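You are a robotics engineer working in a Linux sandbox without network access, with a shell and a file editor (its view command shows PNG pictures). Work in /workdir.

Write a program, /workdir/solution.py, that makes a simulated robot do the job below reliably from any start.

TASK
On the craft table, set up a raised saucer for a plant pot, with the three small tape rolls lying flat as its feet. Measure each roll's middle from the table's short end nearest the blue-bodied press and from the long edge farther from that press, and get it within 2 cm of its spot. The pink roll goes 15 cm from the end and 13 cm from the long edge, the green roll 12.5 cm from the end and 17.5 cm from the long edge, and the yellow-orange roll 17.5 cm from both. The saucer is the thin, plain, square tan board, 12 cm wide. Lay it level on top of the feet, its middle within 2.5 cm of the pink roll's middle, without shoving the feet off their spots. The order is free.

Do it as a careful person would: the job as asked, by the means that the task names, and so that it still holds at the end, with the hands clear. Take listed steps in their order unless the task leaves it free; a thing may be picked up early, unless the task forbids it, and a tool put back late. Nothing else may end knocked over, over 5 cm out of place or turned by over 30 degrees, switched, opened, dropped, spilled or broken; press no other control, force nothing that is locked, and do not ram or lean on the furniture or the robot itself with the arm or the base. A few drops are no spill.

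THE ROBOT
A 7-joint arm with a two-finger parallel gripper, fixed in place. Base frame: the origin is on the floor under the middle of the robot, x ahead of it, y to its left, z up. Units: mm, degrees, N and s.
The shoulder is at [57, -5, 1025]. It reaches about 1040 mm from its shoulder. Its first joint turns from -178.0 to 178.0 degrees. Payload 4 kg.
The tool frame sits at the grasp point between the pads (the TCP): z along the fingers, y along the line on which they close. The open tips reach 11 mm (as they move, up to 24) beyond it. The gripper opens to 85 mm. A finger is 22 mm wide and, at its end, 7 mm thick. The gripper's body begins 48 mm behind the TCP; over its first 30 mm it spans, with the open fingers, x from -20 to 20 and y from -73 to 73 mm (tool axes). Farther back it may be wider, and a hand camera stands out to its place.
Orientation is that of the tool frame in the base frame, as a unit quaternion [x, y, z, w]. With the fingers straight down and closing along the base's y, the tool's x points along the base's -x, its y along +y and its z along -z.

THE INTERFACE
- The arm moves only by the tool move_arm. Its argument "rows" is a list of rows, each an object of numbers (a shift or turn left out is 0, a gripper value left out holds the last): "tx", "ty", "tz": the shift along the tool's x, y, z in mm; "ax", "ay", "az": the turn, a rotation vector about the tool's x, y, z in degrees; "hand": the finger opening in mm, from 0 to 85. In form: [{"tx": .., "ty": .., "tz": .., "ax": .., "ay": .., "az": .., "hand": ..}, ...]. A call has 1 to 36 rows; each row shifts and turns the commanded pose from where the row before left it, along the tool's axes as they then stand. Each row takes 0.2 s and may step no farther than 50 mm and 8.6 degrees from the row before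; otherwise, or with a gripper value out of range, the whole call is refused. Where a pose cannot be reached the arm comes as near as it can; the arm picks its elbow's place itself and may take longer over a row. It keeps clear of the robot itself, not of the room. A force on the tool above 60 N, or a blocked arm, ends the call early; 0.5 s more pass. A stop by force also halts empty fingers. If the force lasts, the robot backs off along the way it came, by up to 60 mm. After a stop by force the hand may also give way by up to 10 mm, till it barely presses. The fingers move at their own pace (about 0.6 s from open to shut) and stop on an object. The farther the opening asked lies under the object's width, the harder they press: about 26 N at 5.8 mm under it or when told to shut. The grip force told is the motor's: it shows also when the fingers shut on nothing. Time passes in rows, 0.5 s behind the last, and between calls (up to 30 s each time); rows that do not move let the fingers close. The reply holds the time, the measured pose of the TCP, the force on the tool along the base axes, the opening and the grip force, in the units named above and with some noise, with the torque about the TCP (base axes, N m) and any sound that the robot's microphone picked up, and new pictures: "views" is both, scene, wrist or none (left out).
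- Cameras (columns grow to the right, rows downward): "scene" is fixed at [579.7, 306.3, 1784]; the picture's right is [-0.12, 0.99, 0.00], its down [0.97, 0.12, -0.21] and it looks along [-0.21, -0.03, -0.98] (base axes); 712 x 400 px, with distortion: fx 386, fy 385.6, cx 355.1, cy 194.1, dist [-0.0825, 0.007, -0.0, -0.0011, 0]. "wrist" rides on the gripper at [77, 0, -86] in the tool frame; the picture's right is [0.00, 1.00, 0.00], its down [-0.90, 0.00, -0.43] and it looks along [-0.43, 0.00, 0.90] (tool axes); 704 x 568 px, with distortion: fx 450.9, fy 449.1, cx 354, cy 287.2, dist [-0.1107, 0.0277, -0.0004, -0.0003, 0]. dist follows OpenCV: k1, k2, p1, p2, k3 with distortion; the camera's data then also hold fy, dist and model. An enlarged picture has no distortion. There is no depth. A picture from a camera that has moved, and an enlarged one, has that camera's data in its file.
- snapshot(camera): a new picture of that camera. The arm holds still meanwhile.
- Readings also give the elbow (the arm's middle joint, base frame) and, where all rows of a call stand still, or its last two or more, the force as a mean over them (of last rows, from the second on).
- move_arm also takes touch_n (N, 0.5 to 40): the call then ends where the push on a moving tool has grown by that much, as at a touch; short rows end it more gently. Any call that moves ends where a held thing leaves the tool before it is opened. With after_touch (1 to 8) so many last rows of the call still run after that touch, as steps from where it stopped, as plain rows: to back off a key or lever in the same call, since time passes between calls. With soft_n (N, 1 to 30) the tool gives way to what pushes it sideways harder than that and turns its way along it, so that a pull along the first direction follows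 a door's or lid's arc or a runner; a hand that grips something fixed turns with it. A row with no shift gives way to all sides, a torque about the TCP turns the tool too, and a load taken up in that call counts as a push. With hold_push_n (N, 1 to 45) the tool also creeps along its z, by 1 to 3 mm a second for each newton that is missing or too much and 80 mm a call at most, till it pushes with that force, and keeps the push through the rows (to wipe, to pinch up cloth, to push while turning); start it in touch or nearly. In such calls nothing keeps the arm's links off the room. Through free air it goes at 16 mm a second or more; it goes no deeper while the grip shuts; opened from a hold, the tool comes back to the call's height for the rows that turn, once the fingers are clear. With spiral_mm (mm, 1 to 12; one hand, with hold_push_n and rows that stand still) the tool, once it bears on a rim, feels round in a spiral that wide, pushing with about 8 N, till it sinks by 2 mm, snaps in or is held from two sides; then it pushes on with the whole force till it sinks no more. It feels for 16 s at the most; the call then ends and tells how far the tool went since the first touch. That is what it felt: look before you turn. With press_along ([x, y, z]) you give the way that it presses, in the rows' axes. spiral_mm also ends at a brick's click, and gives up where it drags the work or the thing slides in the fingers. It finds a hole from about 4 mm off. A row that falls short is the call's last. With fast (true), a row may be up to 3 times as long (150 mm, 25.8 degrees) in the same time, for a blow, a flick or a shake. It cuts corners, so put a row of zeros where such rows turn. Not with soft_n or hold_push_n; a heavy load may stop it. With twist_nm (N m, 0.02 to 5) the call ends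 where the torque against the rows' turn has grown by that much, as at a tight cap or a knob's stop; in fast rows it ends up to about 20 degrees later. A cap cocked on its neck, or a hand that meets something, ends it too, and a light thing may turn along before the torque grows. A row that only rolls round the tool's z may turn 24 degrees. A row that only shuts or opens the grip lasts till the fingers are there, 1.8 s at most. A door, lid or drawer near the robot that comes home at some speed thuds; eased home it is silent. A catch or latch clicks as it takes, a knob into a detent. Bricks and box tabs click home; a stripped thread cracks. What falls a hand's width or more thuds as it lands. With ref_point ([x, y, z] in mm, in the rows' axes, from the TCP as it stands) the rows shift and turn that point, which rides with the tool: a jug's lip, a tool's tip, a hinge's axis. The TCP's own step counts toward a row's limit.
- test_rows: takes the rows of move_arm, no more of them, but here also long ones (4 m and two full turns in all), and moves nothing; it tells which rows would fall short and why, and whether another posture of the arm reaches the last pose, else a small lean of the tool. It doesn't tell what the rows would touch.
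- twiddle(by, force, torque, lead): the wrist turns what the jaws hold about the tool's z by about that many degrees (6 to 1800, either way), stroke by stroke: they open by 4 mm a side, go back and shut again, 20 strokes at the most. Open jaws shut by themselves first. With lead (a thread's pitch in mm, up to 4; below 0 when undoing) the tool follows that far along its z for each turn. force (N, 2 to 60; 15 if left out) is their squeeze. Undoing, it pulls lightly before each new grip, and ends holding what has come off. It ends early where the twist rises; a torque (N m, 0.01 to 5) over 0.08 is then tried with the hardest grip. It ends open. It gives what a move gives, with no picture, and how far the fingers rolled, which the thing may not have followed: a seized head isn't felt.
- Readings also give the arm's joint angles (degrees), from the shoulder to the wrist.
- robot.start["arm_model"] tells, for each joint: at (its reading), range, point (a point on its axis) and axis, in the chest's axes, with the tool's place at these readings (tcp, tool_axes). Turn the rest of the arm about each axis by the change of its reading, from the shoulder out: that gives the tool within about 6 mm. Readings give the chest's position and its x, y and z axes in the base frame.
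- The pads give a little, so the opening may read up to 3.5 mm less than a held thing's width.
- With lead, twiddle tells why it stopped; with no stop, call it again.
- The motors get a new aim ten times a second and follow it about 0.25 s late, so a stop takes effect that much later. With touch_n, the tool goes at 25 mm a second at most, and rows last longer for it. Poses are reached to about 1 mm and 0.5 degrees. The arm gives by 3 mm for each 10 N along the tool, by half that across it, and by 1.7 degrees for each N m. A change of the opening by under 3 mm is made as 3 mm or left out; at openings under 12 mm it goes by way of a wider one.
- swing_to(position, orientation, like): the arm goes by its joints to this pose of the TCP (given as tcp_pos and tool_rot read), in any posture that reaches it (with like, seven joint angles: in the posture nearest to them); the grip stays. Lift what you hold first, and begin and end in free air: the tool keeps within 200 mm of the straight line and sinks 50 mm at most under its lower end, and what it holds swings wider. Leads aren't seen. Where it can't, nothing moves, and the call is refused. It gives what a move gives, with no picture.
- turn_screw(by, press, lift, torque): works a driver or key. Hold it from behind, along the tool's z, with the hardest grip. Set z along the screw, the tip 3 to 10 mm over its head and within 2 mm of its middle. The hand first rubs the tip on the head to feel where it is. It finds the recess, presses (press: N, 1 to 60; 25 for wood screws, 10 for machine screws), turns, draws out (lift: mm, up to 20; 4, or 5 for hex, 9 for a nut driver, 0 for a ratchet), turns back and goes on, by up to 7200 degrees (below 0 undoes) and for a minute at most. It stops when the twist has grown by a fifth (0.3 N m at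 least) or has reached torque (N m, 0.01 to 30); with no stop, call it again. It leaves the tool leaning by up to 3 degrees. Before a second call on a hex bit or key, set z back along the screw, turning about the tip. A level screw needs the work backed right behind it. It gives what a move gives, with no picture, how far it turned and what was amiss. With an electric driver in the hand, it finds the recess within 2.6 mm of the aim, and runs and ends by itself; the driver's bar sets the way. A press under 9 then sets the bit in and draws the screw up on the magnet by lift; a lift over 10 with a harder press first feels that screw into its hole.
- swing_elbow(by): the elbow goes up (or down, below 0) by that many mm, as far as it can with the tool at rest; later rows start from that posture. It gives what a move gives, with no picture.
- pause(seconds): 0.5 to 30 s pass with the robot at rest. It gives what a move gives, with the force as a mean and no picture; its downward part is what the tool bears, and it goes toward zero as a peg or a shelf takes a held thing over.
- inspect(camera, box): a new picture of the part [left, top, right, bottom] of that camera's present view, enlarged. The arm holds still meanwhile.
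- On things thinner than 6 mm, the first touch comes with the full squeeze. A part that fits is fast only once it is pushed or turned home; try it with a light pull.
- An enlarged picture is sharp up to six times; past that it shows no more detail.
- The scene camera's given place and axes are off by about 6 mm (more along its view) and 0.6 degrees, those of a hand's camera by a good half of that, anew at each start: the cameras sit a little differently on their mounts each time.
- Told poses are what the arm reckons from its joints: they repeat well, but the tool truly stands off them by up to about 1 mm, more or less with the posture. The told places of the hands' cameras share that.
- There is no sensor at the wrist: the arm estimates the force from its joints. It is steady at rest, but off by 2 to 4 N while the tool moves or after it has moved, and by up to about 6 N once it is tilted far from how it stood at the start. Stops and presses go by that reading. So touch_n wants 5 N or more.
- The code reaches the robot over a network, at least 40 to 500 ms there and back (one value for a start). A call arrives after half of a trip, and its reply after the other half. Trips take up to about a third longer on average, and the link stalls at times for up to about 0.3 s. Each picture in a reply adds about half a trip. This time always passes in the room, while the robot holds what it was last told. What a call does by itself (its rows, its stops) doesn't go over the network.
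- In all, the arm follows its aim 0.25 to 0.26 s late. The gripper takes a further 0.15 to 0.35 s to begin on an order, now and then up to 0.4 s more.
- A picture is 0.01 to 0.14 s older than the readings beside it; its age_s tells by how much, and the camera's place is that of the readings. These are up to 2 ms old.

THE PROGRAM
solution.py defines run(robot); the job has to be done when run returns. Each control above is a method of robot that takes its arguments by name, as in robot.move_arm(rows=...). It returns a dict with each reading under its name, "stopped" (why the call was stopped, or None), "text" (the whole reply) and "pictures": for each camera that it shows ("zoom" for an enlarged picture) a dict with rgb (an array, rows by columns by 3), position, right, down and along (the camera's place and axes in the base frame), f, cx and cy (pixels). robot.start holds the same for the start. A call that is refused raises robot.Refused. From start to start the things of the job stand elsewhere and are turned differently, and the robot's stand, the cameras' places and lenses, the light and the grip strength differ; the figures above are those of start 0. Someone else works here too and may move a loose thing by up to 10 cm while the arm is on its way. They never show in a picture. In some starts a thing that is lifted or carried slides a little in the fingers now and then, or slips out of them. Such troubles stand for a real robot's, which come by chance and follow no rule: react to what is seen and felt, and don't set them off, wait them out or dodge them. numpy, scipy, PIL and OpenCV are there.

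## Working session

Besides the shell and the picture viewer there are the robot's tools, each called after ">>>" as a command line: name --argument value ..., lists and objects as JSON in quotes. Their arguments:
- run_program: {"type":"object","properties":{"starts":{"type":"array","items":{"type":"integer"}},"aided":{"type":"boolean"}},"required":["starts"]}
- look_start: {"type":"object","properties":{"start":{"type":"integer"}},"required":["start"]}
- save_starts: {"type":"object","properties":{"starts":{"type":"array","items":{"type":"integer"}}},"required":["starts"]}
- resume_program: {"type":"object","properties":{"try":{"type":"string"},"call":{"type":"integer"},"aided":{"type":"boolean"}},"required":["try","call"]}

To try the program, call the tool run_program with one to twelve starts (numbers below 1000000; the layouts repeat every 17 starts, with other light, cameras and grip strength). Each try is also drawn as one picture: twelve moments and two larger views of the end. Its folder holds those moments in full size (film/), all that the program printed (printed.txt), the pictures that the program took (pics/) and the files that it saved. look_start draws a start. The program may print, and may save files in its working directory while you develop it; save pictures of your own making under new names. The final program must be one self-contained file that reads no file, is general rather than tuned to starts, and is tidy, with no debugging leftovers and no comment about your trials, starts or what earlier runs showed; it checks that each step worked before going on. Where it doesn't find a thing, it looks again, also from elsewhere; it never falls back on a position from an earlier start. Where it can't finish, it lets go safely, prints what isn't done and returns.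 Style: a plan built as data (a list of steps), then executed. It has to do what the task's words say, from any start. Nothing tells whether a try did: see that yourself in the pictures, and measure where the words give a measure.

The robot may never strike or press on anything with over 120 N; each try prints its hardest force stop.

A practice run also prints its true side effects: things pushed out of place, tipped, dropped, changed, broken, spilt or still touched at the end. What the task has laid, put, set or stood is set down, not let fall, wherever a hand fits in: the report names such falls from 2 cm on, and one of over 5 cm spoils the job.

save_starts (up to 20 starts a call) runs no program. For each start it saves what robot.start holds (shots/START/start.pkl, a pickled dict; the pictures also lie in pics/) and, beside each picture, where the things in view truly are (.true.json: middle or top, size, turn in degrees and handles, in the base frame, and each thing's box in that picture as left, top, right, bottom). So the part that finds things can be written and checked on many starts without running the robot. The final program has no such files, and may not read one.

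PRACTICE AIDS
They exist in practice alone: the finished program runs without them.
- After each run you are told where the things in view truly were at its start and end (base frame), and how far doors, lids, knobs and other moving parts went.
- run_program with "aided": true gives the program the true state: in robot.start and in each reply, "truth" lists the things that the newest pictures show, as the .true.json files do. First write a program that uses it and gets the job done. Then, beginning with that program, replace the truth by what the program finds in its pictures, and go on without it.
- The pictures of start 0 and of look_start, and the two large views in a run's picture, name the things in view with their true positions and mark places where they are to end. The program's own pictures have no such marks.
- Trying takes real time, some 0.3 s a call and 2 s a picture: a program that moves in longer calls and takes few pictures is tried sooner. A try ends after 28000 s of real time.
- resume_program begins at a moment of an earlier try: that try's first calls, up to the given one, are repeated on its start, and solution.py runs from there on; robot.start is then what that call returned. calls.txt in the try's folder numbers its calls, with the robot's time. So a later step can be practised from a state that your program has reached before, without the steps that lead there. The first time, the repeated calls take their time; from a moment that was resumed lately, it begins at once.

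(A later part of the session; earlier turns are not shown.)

View /tmp/a.png

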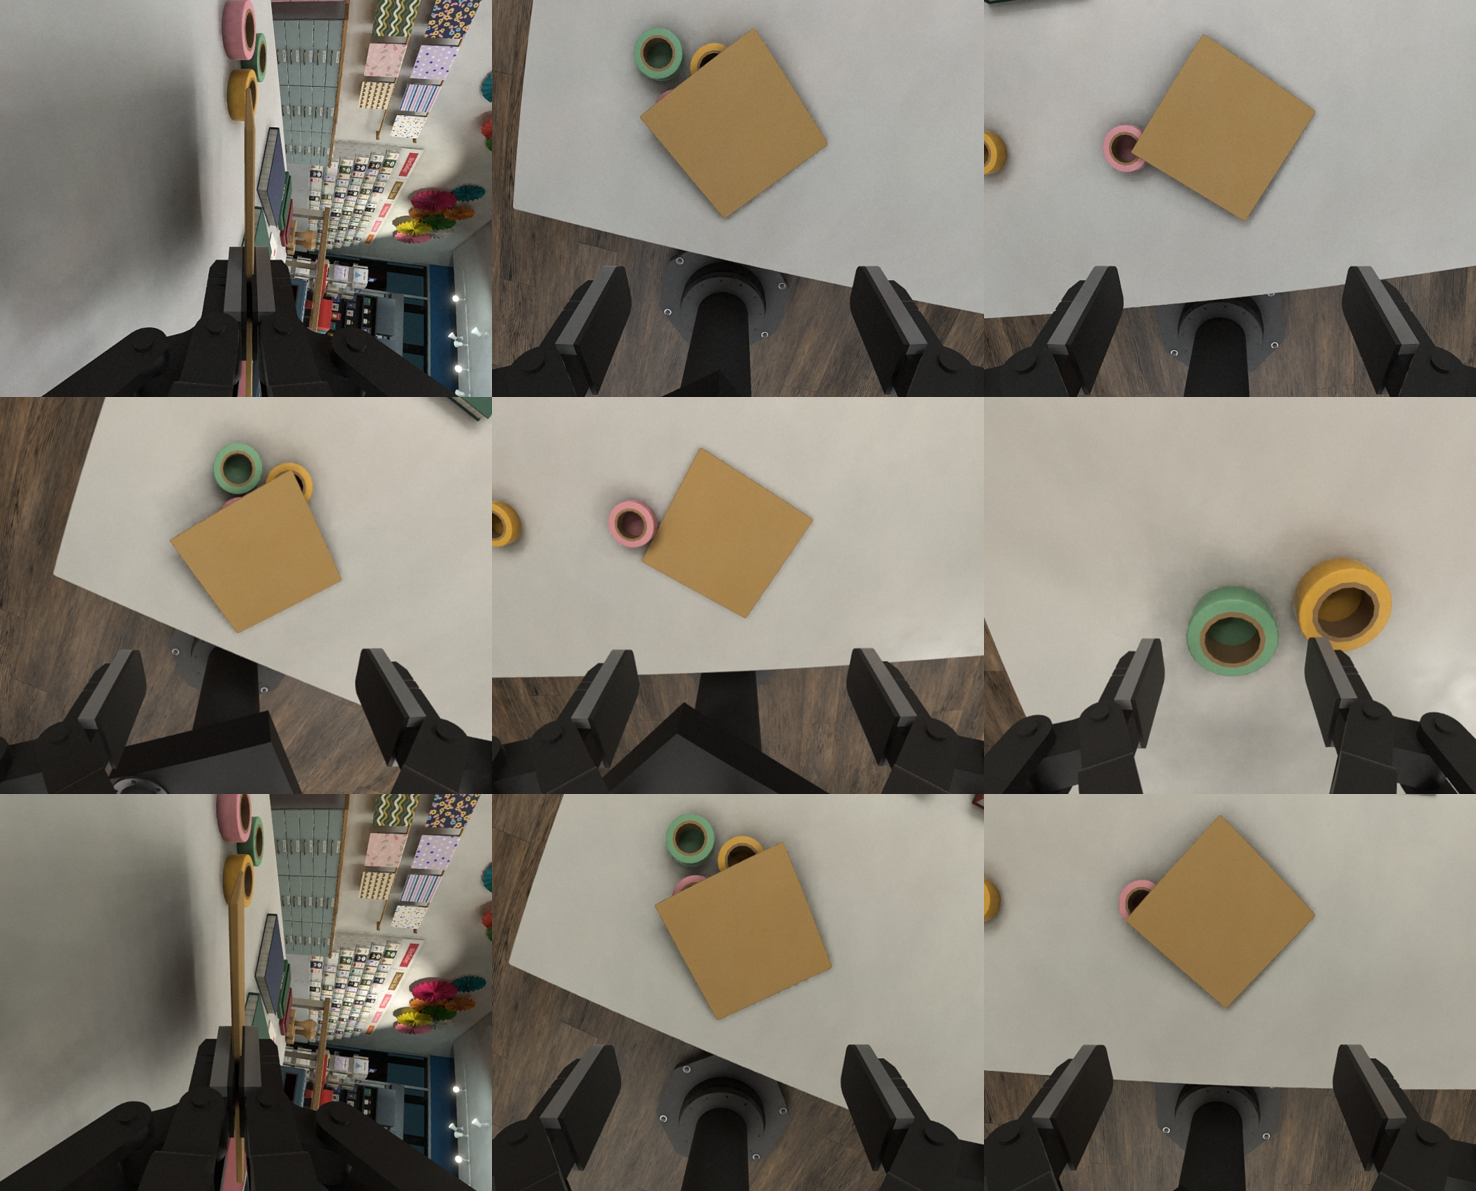

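```bash
cd /workdir && wc -l main.py && sed -n 1,520p main.py
```

```text
968 main.py
"""Set up a raised saucer: three tape rolls as feet, the square board on top.

The wrist camera measures the table's corner, and every place is then given in
the table's frame: u from the short end, v from the long edge, h above the top
(mm). The rolls are picked from above. The board is wider than the jaws, so it
is slid over the table's edge and pinched by its faces. It is laid far side
first; the lower finger then lets the near side down and draws back.
"""
from collections import Counter, namedtuple
from functools import partial

import cv2
import numpy as np
from scipy.optimize import least_squares
from scipy.spatial.transform import Rotation

# The job.
SPOTS = {"green": np.array([125.0, 175.0]),
         "yellow": np.array([175.0, 175.0]),
         "pink": np.array([150.0, 130.0])}
FEET_MIDDLE = np.mean(list(SPOTS.values()), axis=0)
SAUCER_SPOT = SPOTS["pink"] + [0.0, 6.0]    # a little toward the other two feet
FOOT_TOLERANCE = 4.5                        # leaves room for the next foot
COVERED_FOOT_TOLERANCE = 15.0
SAUCER_TOLERANCE = 20.0

# The things. Colours are hue, saturation and value ranges with the table as white.
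ROLL_RADIUS, CORE_RADIUS, ROLL_HEIGHT = 21.0, 14.5, 15.0
BOARD_HALF, BOARD_THICKNESS = 60.0, 3.0
USUAL_TABLE_HEIGHT = 750.0
COLOURS = {"green": ((90, 175), (0.09, 0.55), (0.50, 2.0)),
           "yellow": ((24, 56), (0.33, 0.85), (0.65, 2.0)),
           "pink": ((320, 375), (0.13, 0.50), (0.60, 2.0)),
           "board": ((24, 52), (0.27, 0.62), (0.66, 2.0)),
           "press": ((190, 220), (0.15, 0.60), (0.25, 1.1)),
           "table": ((0, 360), (0.00, 0.16), (0.72, 2.0))}

# The robot.
UP = np.array([0.0, 0.0, 1.0])
WRIST_TO_TCP, WRIST_REACH = 310.0, 705.0
FINGER_HALF_WIDTH, FINGER_THICKNESS = 11.0, 8.0
FINGER_HORIZON = 0.08       # the fingers show below this slope in the wrist picture,
GRIPPER_HORIZON = 0.45      # and the gripper's body below this one
SAFE_HEIGHT = 110.0
HAND_DOWN_JOINTS = (30, 0, 80, 0, 50, 0)
HAND_LEVEL_JOINTS = (65, 0, 115, -90, 80, -90)

# Heading, lean and aim of the close views that fix the corner and the camera's mount.
CORNER_VIEWS = ((80, 15, (30, 30)), (20, 15, (90, 60)), (-40, -15, (150, 30)), (-80, -15, (30, 110)))

# How the board is handled.
EDGE_STOP = 27.0            # its middle stays this far inside the edge
PINCH_ASIDE = 360.0         # along the edge from the shoulder: room for a level hand
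PINCH_DEPTH = 22.0
LAY_HEADING = 52.0          # the far side comes down on the green foot
CARRY_PITCH = 15.0          # keeps the knuckles off the table
RELEASE_PITCH = 36.0

MAX_ATTEMPTS = 8            # at any one step

Step = namedtuple("Step", "title done act")
Board = namedtuple("Board", "middle height turn slope")


class Setback(Exception):
    """An action did not work out; the plan goes on from what is seen then."""


# ------------------------------------------------------------------ geometry

def distance(a, b):
    return float(np.linalg.norm(np.subtract(a, b)))


def compass(heading):
    """Unit vector (u, v) of a heading: 0 is across the table, 90 toward its end."""
    return np.array([-np.sin(np.radians(heading)), np.cos(np.radians(heading))])


def heading_of(vector):
    return float(np.degrees(np.arctan2(-vector[0], vector[1])))


def tip_reach(opening):
    """How far the fingertips stand out beyond the TCP at this opening."""
    return np.sqrt(57.5 ** 2 - (opening / 2 - 5.7) ** 2) - 33.0


def tip_depth(opening, lean):
    """How far the lowest corner of a leaning finger lies under the TCP."""
    lean = np.radians(lean)
    return tip_reach(opening) * np.cos(lean) + FINGER_HALF_WIDTH * np.sin(lean)


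def finger_room(middle, heading, opening, obstacles):
    """Least distance from two fingers set down astride middle to any obstacle point."""
    if not len(obstacles):
        return np.inf
    offset = obstacles - middle
    ahead = np.abs(offset @ compass(heading)) - FINGER_HALF_WIDTH
    aside = np.abs(offset @ compass(heading + 90)) - opening / 2 - FINGER_THICKNESS
    return float(np.hypot(np.maximum(ahead, 0), np.maximum(aside, 0)).min())


class Table:
    """The table's frame, and the tool orientations that are given in it."""

    def __init__(self, origin, along, across):
        self.origin = np.asarray(origin, float)
        self.axes = np.column_stack([along, across, UP])

    def at(self, place, height=0.0):
        return self.origin + self.axes @ np.append(place, height)

    def local(self, points):
        return (np.asarray(points) - self.origin) @ self.axes

    def direction(self, heading):
        return self.axes[:, :2] @ compass(heading)

    def from_above(self, heading, lean=0.0):
        """Fingers down and leaning toward the heading; they close across it."""
        ahead, lean = self.direction(heading), np.radians(lean)
        x = np.cos(lean) * ahead + np.sin(lean) * UP
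        z = np.sin(lean) * ahead - np.cos(lean) * UP
        return np.column_stack([x, np.cross(z, x), z])

    def from_side(self, heading, pitch=0.0):
        """Fingers along the heading and pitched down, one above the other."""
        ahead, pitch = self.direction(heading), np.radians(pitch)
        y = np.sin(pitch) * ahead + np.cos(pitch) * UP
        z = np.cos(pitch) * ahead - np.sin(pitch) * UP
        return np.column_stack([np.cross(y, z), y, z])

    def adjusted(self, change):
        """The frame shifted by change[:3] and turned by change[3] (radians)."""
        axes = Rotation.from_rotvec(change[3] * UP).as_matrix() @ self.axes
        return Table(self.origin + change[:3], axes[:, 0], axes[:, 1])


# ---------------------------------------------------------------- perception

def hsv_of(rgb):
    return cv2.cvtColor(np.ascontiguousarray(rgb, np.float32), cv2.COLOR_RGB2HSV)


def has_colour(hsv, name):
    (hue0, hue1), (sat0, sat1), (val0, val1) = COLOURS[name]
    return (((hsv[..., 0] - hue0) % 360 <= hue1 - hue0)
            & (hsv[..., 1] >= sat0) & (hsv[..., 1] <= sat1)
            & (hsv[..., 2] >= val0) & (hsv[..., 2] <= val1))


def blobs(mask, least_area):
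    """The outer outlines of a mask's patches, largest first."""
    mask = cv2.morphologyEx(mask.astype(np.uint8), cv2.MORPH_OPEN, np.ones((5, 5), np.uint8))
    outlines = cv2.findContours(mask, cv2.RETR_EXTERNAL, cv2.CHAIN_APPROX_NONE)[0]
    outlines = sorted(outlines, key=cv2.contourArea, reverse=True)
    return [o[:, 0] for o in outlines if cv2.contourArea(o) >= least_area]


def meet_height(eye, rays, height):
    return eye + rays * ((height - eye[2]) / rays[:, 2])[:, None]


class View:
    """A wrist picture, balanced so that the table is white, with its camera."""

    def __init__(self, picture, mount, opening):
        self.finger_gap = (opening / 2 - 6) / 135
        self.told_eye = np.array(picture["position"], float)
        self.told_axes = np.column_stack([picture[k] for k in ("right", "down", "along")])
        self.eye, self.axes = self.camera(mount)
        self.matrix = np.array([[picture["f"], 0, picture["cx"]],
                                [0, picture.get("fy", picture["f"]), picture["cy"]], [0, 0, 1]])
        self.dist = np.array(picture.get("dist", np.zeros(5)), float)
        rgb = np.ascontiguousarray(picture["rgb"][..., :3], np.uint8)
        bright = cv2.threshold(rgb.min(2), 0, 1, cv2.THRESH_OTSU)[1] > 0
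        white = np.median(rgb[bright], axis=0) if bright.any() else 255.0
        self.rgb = cv2.GaussianBlur((rgb / white).astype(np.float32), (0, 0), 0.7)

    def camera(self, mount):
        """The camera's place and axes, given how it sits off its told mount."""
        turn = Rotation.from_rotvec(mount[3:]).as_matrix()
        return self.told_eye + self.told_axes @ mount[:3], self.told_axes @ turn

    def rays(self, pixels):
        flat = cv2.undistortPoints(np.array(pixels, float).reshape(-1, 1, 2), self.matrix, self.dist)
        return np.column_stack([flat[:, 0], np.ones(len(flat))]) @ self.axes.T

    def plan(self, table, us, vs, height):
        """The plane at this height redrawn as rows us by columns vs.

        Also gives the mask of what is in the picture and clear of the fingers.
        """
        grid = np.stack(np.broadcast_arrays(us[:, None], vs[None, :], height), -1)
        seen = (table.origin + grid @ table.axes.T - self.eye) @ self.axes
        depth = np.maximum(seen[..., 2], 1e-3)
        x, y = np.clip(seen[..., 0] / depth, -2, 2), np.clip(seen[..., 1] / depth, -2, 2)
        k1, k2, p1, p2, k3 = self.dist
        r2 = x * x + y * y
        bend = 1 + r2 * (k1 + r2 * (k2 + r2 * k3))
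        cols = self.matrix[0, 2] + self.matrix[0, 0] * (x * bend + 2 * p1 * x * y + p2 * (r2 + 2 * x * x))
        rows = self.matrix[1, 2] + self.matrix[1, 1] * (y * bend + 2 * p2 * x * y + p1 * (r2 + 2 * y * y))
        image = cv2.remap(self.rgb, cols.astype(np.float32), rows.astype(np.float32), cv2.INTER_LINEAR)
        inside = (cols > 2) & (cols < self.rgb.shape[1] - 3) & (rows > 2)
        beside = np.abs(x) - self.finger_gap
        horizon = np.where(beside < 0, GRIPPER_HORIZON, FINGER_HORIZON + np.clip(beside - 0.22, 0, 0.22))
        return image, inside & (y < horizon)


def find_near_edge(view):
    """A first table frame on the edge that faces the robot, or None."""
    patches = blobs(has_colour(hsv_of(view.rgb), "table"), 8000)
    if not patches:
        return None
    pixels = patches[0]
    rays = view.rays(pixels)
    rim = ((pixels > 2).all(1) & (pixels[:, 0] < view.rgb.shape[1] - 3)
           & ((rays @ view.axes)[:, 1] < FINGER_HORIZON) & (rays[:, 2] < -0.2))
    outline = meet_height(view.eye, rays[rays[:, 2] < -0.2], USUAL_TABLE_HEIGHT)[:, :2]
    points = meet_height(view.eye, rays[rim], USUAL_TABLE_HEIGHT)[:, :2]
    best = np.zeros((0, 2))
    for a, b in zip(points[::5], points[50::5]):
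        normal = np.array([a[1] - b[1], b[0] - a[0]]) / max(distance(a, b), 1e-6)
        normal *= np.sign(normal @ a)
        on_line = points[np.abs((points - a) @ normal) < 2.5]
        if len(on_line) > len(best) and ((outline - a) @ normal > -15).mean() > 0.95:
            best = on_line
    if len(best) < 120:
        return None
    middle = best.mean(0)
    across = np.linalg.svd(best - middle, full_matrices=False)[2][1]
    across = np.append(across * np.sign(across @ middle), 0.0)
    foot = across * (across[:2] @ middle) + USUAL_TABLE_HEIGHT * UP
    return Table(foot, np.cross(across, UP), across)


def find_press(view, table):
    """Where the blue-bodied press stands (u, v), or None."""
    patches = blobs(has_colour(hsv_of(view.rgb), "press"), 900)
    if not patches:
        return None
    ray = view.rays(patches[0].mean(0))
    return table.local(meet_height(view.eye, ray, table.origin[2] + 60))[0, :2]


def table_spans(view, table):
    """Places u along the near edge where this view shows table, and where floor."""
    us = np.arange(-1500.0, 1500.0, 4.0)
    image, clear = view.plan(table, us, np.arange(50.0, 220.0, 4.0), 0.0)
    seen = clear.sum(1) >= 25
    share = (has_colour(hsv_of(image), "table") & clear).sum(1) / np.maximum(clear.sum(1), 1)
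    dark = ((image[..., 2] < 0.62) & (image[..., 0] < 0.75) & clear).sum(1) / np.maximum(clear.sum(1), 1)
    return us[seen & (share > 0.5)], us[seen & (dark > 0.9)]


def edge_rays(view, table, axis, window):
    """Camera-frame rays to points on the table's end (axis 0) or long edge (axis 1)."""
    across, along = np.arange(-window, window, 0.5), np.arange(window + 10.0, 1200.0, 5.0)
    if axis == 0:
        image, clear = view.plan(table, across, along, 0.0)
        image, clear = image.swapaxes(0, 1), clear.T
    else:
        image, clear = view.plan(table, along, across, 0.0)
    points = []
    for place, profile in zip(along[clear.all(1)], image[clear.all(1)].min(2)):
        i = 16 + int(np.argmax(profile[20:-12] - profile[12:-20]))
        floor, top = profile[i - 16:i - 8].mean(), profile[i + 8:i + 16].mean()
        if top > 0.75 and floor < top - 0.25:
            bright = ((profile[i - 8:i + 8] - floor) / (top - floor)).sum()
            edge = across[i + 8] - 0.5 * (bright + 0.5)
            points.append(table.at((edge, place) if axis == 0 else (place, edge)))
    rays = (np.reshape(points, (-1, 3)) - view.eye) @ view.axes
    return rays / np.linalg.norm(rays, axis=1, keepdims=True)


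def fit_corner(views, table, mount, window, height_doubt):
    """Fit the table's frame and the camera's true mount to the edges in the views."""
    sightings = []
    for view in views:
        view.eye, view.axes = view.camera(mount)
        sightings += [(view, axis, edge_rays(view, table, axis, window)) for axis in (0, 1)]
    if min(sum(len(rays) for _, a, rays in sightings if a == axis) for axis in (0, 1)) < 15:
        raise Setback("too little of the table's edges is in view")

    def misses(x):
        frame, out = table.adjusted(x[6:]), []
        for view, axis, rays in sightings:
            eye, axes = view.camera(x[:6])
            points = meet_height(eye, rays @ axes.T, frame.origin[2])
            out.append(frame.local(points)[:, axis] * 400 / np.linalg.norm(points - eye, axis=1))
        return np.concatenate(out)

    def cost(x):
        miss = misses(x)
        return np.concatenate([miss / np.sqrt(1 + np.abs(miss)), x[:3] / 4, x[3:6] / 0.007,
                               [x[8] / height_doubt]])

    x = least_squares(cost, np.append(mount, np.zeros(4)), x_scale="jac").x
    if np.median(np.abs(misses(x))) > 1.5:
        raise Setback("the table's edges do not fit a corner")
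    return table.adjusted(x[6:]), x[:6]


def ring_kernel(inner, outer):
    radius = np.hypot(*np.mgrid[-24:25, -24:25])
    ring = np.clip(radius - inner + 0.5, 0, 1) * np.clip(outer - radius + 0.5, 0, 1)
    return (ring / ring.sum()).astype(np.float32)


def find_rolls(view, table, near, extent):
    """The middles of the rolls that lie flat: coloured rings round a dark core."""
    us, vs = (np.arange(c - extent, c + extent, 1.0) for c in near)
    image, clear = view.plan(table, us, vs, ROLL_HEIGHT)
    hsv = hsv_of(image)
    face = ring_kernel(CORE_RADIUS + 1, ROLL_RADIUS - 2)
    value = np.where(clear, hsv[..., 2], 1).astype(np.float32)
    rim, core = (cv2.filter2D(value, -1, k) for k in (face, ring_kernel(0, CORE_RADIUS - 1)))
    found = {}
    for name in SPOTS:
        share = cv2.filter2D((has_colour(hsv, name) & clear).astype(np.float32), -1, face)
        score = np.where((share > 0.7) & (core < 0.7 * rim), share + rim - core, 0)
        i, j = np.unravel_index(np.argmax(score), score.shape)
        if score[i, j] > 0:
            found[name] = np.array([us[i], vs[j]])
    return found


def fit_square(eye, points, guess):
    """The board whose rim, seen from eye, runs through these points, or None.

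    guess is the middle (u, v), the height and the turn in radians.
    """
    def on_board(x):
        axes = (Rotation.from_rotvec([x[5], -x[4], 0.0]) * Rotation.from_rotvec(x[3] * UP)).as_matrix()
        return meet_height((eye - x[:3]) @ axes, (points - eye) @ axes, 0.0)[:, :2]

    def misses(x):
        return np.abs(on_board(x)).max(1) - BOARD_HALF

    x = np.append(guess, [0.0, 0.0])
    for scatter in (5.0, 2.0, 0.7):
        x = least_squares(lambda x: np.append(misses(x), 10 * x[4:]), x, loss="cauchy",
                          f_scale=scatter, x_scale=[1, 1, 4, 0.02, 0.05, 0.05]).x
    hits = on_board(x)[np.abs(misses(x)) < 1.8]
    sectors = np.unique(np.degrees(np.arctan2(hits[:, 1], hits[:, 0])) // 10)
    if len(sectors) < 27 or not -10 < x[2] < 45:
        return None
    return Board(x[:2], x[2], (np.degrees(x[3]) + 45) % 90 - 45, x[4:])


def find_board(view, table, near, extent):
    """The board's pose, from a square fitted to a tan outline, or None."""
    step = extent / 500
    us, vs = (np.arange(c - extent, c + extent, step) for c in near)
    image, clear = view.plan(table, us, vs, BOARD_THICKNESS)
    inner = cv2.erode(clear.astype(np.uint8), np.ones((7, 7), np.uint8), borderValue=0) > 0
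    for outline in blobs(has_colour(hsv_of(image), "board") & clear, 8000 / step ** 2):
        j, i = outline.T
        points = np.column_stack([us[i], vs[j], np.full(len(i), BOARD_THICKNESS)])
        rim = points[inner[i, j]][::3]
        if len(rim) < 50:
            continue
        runs = rim[6:] - rim[:-6]
        turn = np.angle(np.sum((runs[:, 0] + 1j * runs[:, 1]) ** 4 / np.sum(runs ** 2, axis=1) ** 2)) / 4
        board = fit_square(table.local(view.eye), rim, [*points.mean(0), turn])
        if board:
            return board
    return None


def board_in_place(view, table, board):
    """Whether no bare table shows inside the board's known outline."""
    us, vs = (np.arange(c - 80, c + 80, 2.0) for c in board.middle)
    image, clear = view.plan(table, us, vs, board.height)
    offset = np.stack(np.meshgrid(us, vs, indexing="ij"), -1) - board.middle
    out = np.maximum(*(np.abs(offset @ compass(board.turn + a)) for a in (0, 90)))
    return np.mean(hsv_of(image)[clear & (out < BOARD_HALF - 6), 1] < 0.2) < 0.04


def find_clutter(view, table, middle):
    """Points on whatever lies on the table close round the roll at middle."""
    us, vs = (np.arange(c - 70, c + 70, 1.0) for c in middle)
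    image, clear = view.plan(table, us, vs, ROLL_HEIGHT / 2)
    hsv = hsv_of(image)
    steep = np.hypot(*np.gradient(cv2.GaussianBlur(hsv[..., 2], (0, 0), 1.0))) > 0.028
    clear = cv2.erode(clear.astype(np.uint8), np.ones((9, 9), np.uint8)) > 0
    i, j = np.nonzero(clear & (steep | (hsv[..., 1] > 0.22) | (hsv[..., 2] < 0.45)))
    points = np.column_stack([us[i], vs[j]])
    return points[(np.linalg.norm(points - middle, axis=1) > ROLL_RADIUS + 9) & (points[:, 1] > 5)]


# ----------------------------------------------------------------------- arm

class Arm:
    """Moves given as poses in the base frame."""

    def __init__(self, robot):
        self.robot = robot
        self.reading = robot.start
        self.holding = False
        chest = np.array(robot.start["chest position"], float)
        self.shoulder = chest + robot.start["arm_model"]["point"][1]
        camera = robot.start["pictures"]["wrist"]
        self.camera_place = (camera["position"] - self.position) @ self.rotation
        self.camera_along = camera["along"] @ self.rotation
        self.camera_down = camera["down"] @ self.rotation

    @property
    def position(self):
        return np.array(self.reading["tcp_pos"], float)

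    @property
    def rotation(self):
        return Rotation.from_quat(self.reading["tool_rot"]).as_matrix()

    @property
    def opening(self):
        return self.reading["width"]

    def reaches(self, position, rotation):
        return distance(position - WRIST_TO_TCP * rotation[:, 2], self.shoulder) <= WRIST_REACH

    def follow(self, poses, hand=None, **options):
        """One row for each pose. Returns why the arm stopped early, or None."""
        rows, (position, rotation) = [], (self.position, self.rotation)
        for next_position, next_rotation in poses:
            shift = (next_position - position) @ rotation
            turn = Rotation.from_matrix(rotation.T @ next_rotation).as_rotvec(degrees=True)
            rows.append(dict(zip(("tx", "ty", "tz", "ax", "ay", "az"), map(float, [*shift, *turn]))))
            position, rotation = next_position, next_rotation
        if hand is not None:
            rows[0]["hand"] = float(hand)
        for first in range(0, len(rows), 36):
            self.reading = self.robot.move_arm(rows=rows[first:first + 36], views="none", **options)
            if self.reading["stopped"]:
                return self.reading["stopped"]
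        return None

    def line(self, position, rotation, speed, turn_speed=40.0):
        """Poses 0.2 s apart on the straight way to a pose (mm and degrees a second)."""
        start, frame = self.position, self.rotation
        turn = Rotation.from_matrix(frame.T @ rotation).as_rotvec()
        seconds = max(distance(position, start) / speed, np.degrees(np.linalg.norm(turn)) / turn_speed)
        count = max(1, int(np.ceil(seconds / 0.2)))
        return [(start + (position - start) * s, frame @ Rotation.from_rotvec(turn * s).as_matrix())
                for s in np.arange(1, count + 1) / count]

    def move(self, position, rotation=None, speed=200.0, turn_speed=40.0, hand=None):
        """A straight move through free air that has to arrive."""
        rotation = self.rotation if rotation is None else rotation
        for _ in range(3):
            stopped = self.follow(self.line(position, rotation, speed, turn_speed), hand)
            if stopped and (self.holding or "left the tool" not in stopped):
                raise Setback(stopped)
            if not stopped and distance(self.position, position) < 4:
                return
        raise Setback("the arm cannot reach a pose")

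    def feel(self, position, speed, force=7.0):
        """A straight move that ends at a touch. Returns how far it fell short."""
        stopped = self.follow(self.line(position, self.rotation, speed), touch_n=force)
        if stopped and "as much as was asked" not in stopped:
            raise Setback(stopped)
        return distance(self.position, position) if stopped else 0.0

    def swing(self, position, rotation, joints):
        """A wide move by the joints; joints are the second to seventh to be near."""
        wrist = position - WRIST_TO_TCP * rotation[:, 2] - self.shoulder
        like = [float(np.degrees(np.arctan2(wrist[1], wrist[0]))), *joints]
        try:
            self.reading = self.robot.swing_to(
                position=position.tolist(), like=like,
                orientation=Rotation.from_matrix(rotation).as_quat().tolist())
        except self.robot.Refused:
            self.move(position, rotation)
        if self.reading["stopped"] or distance(self.position, position) > 10:
            raise Setback(self.reading["stopped"] or "the arm cannot reach a pose")

    def grip(self, opening):
        stopped = self.follow([(self.position, self.rotation)] * 2, opening)
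        if stopped and "left the tool" not in stopped:
            raise Setback(stopped)

    def picture(self):
        reply = self.robot.snapshot(camera="wrist")
        return reply["pictures"]["wrist"]


# ----------------------------------------------------------------------- job

class Job:
    """What is known of the table and its things, and the actions on them."""

    def __init__(self, robot):
        self.arm = Arm(robot)
        self.mount = np.zeros(6)
        self.table = None
        self.measured = False
        self.rolls = {}         # as seen from close by and not touched since
        self.board = None
        self.hints = {}         # where to look first for each thing

    # What holds at present.

    @property
    def shoulder(self):
        return self.table.local(self.arm.shoulder)[:2]

    @property
    def pinch_place(self):
        return np.array([self.shoulder[0] + PINCH_ASIDE, EDGE_STOP])

    def board_level(self):
        return self.board is not None and np.linalg.norm(self.board.slope) < np.radians(4)

    def board_flat(self):
        return self.board_level() and self.board.height < BOARD_THICKNESS + ROLL_HEIGHT / 2
```

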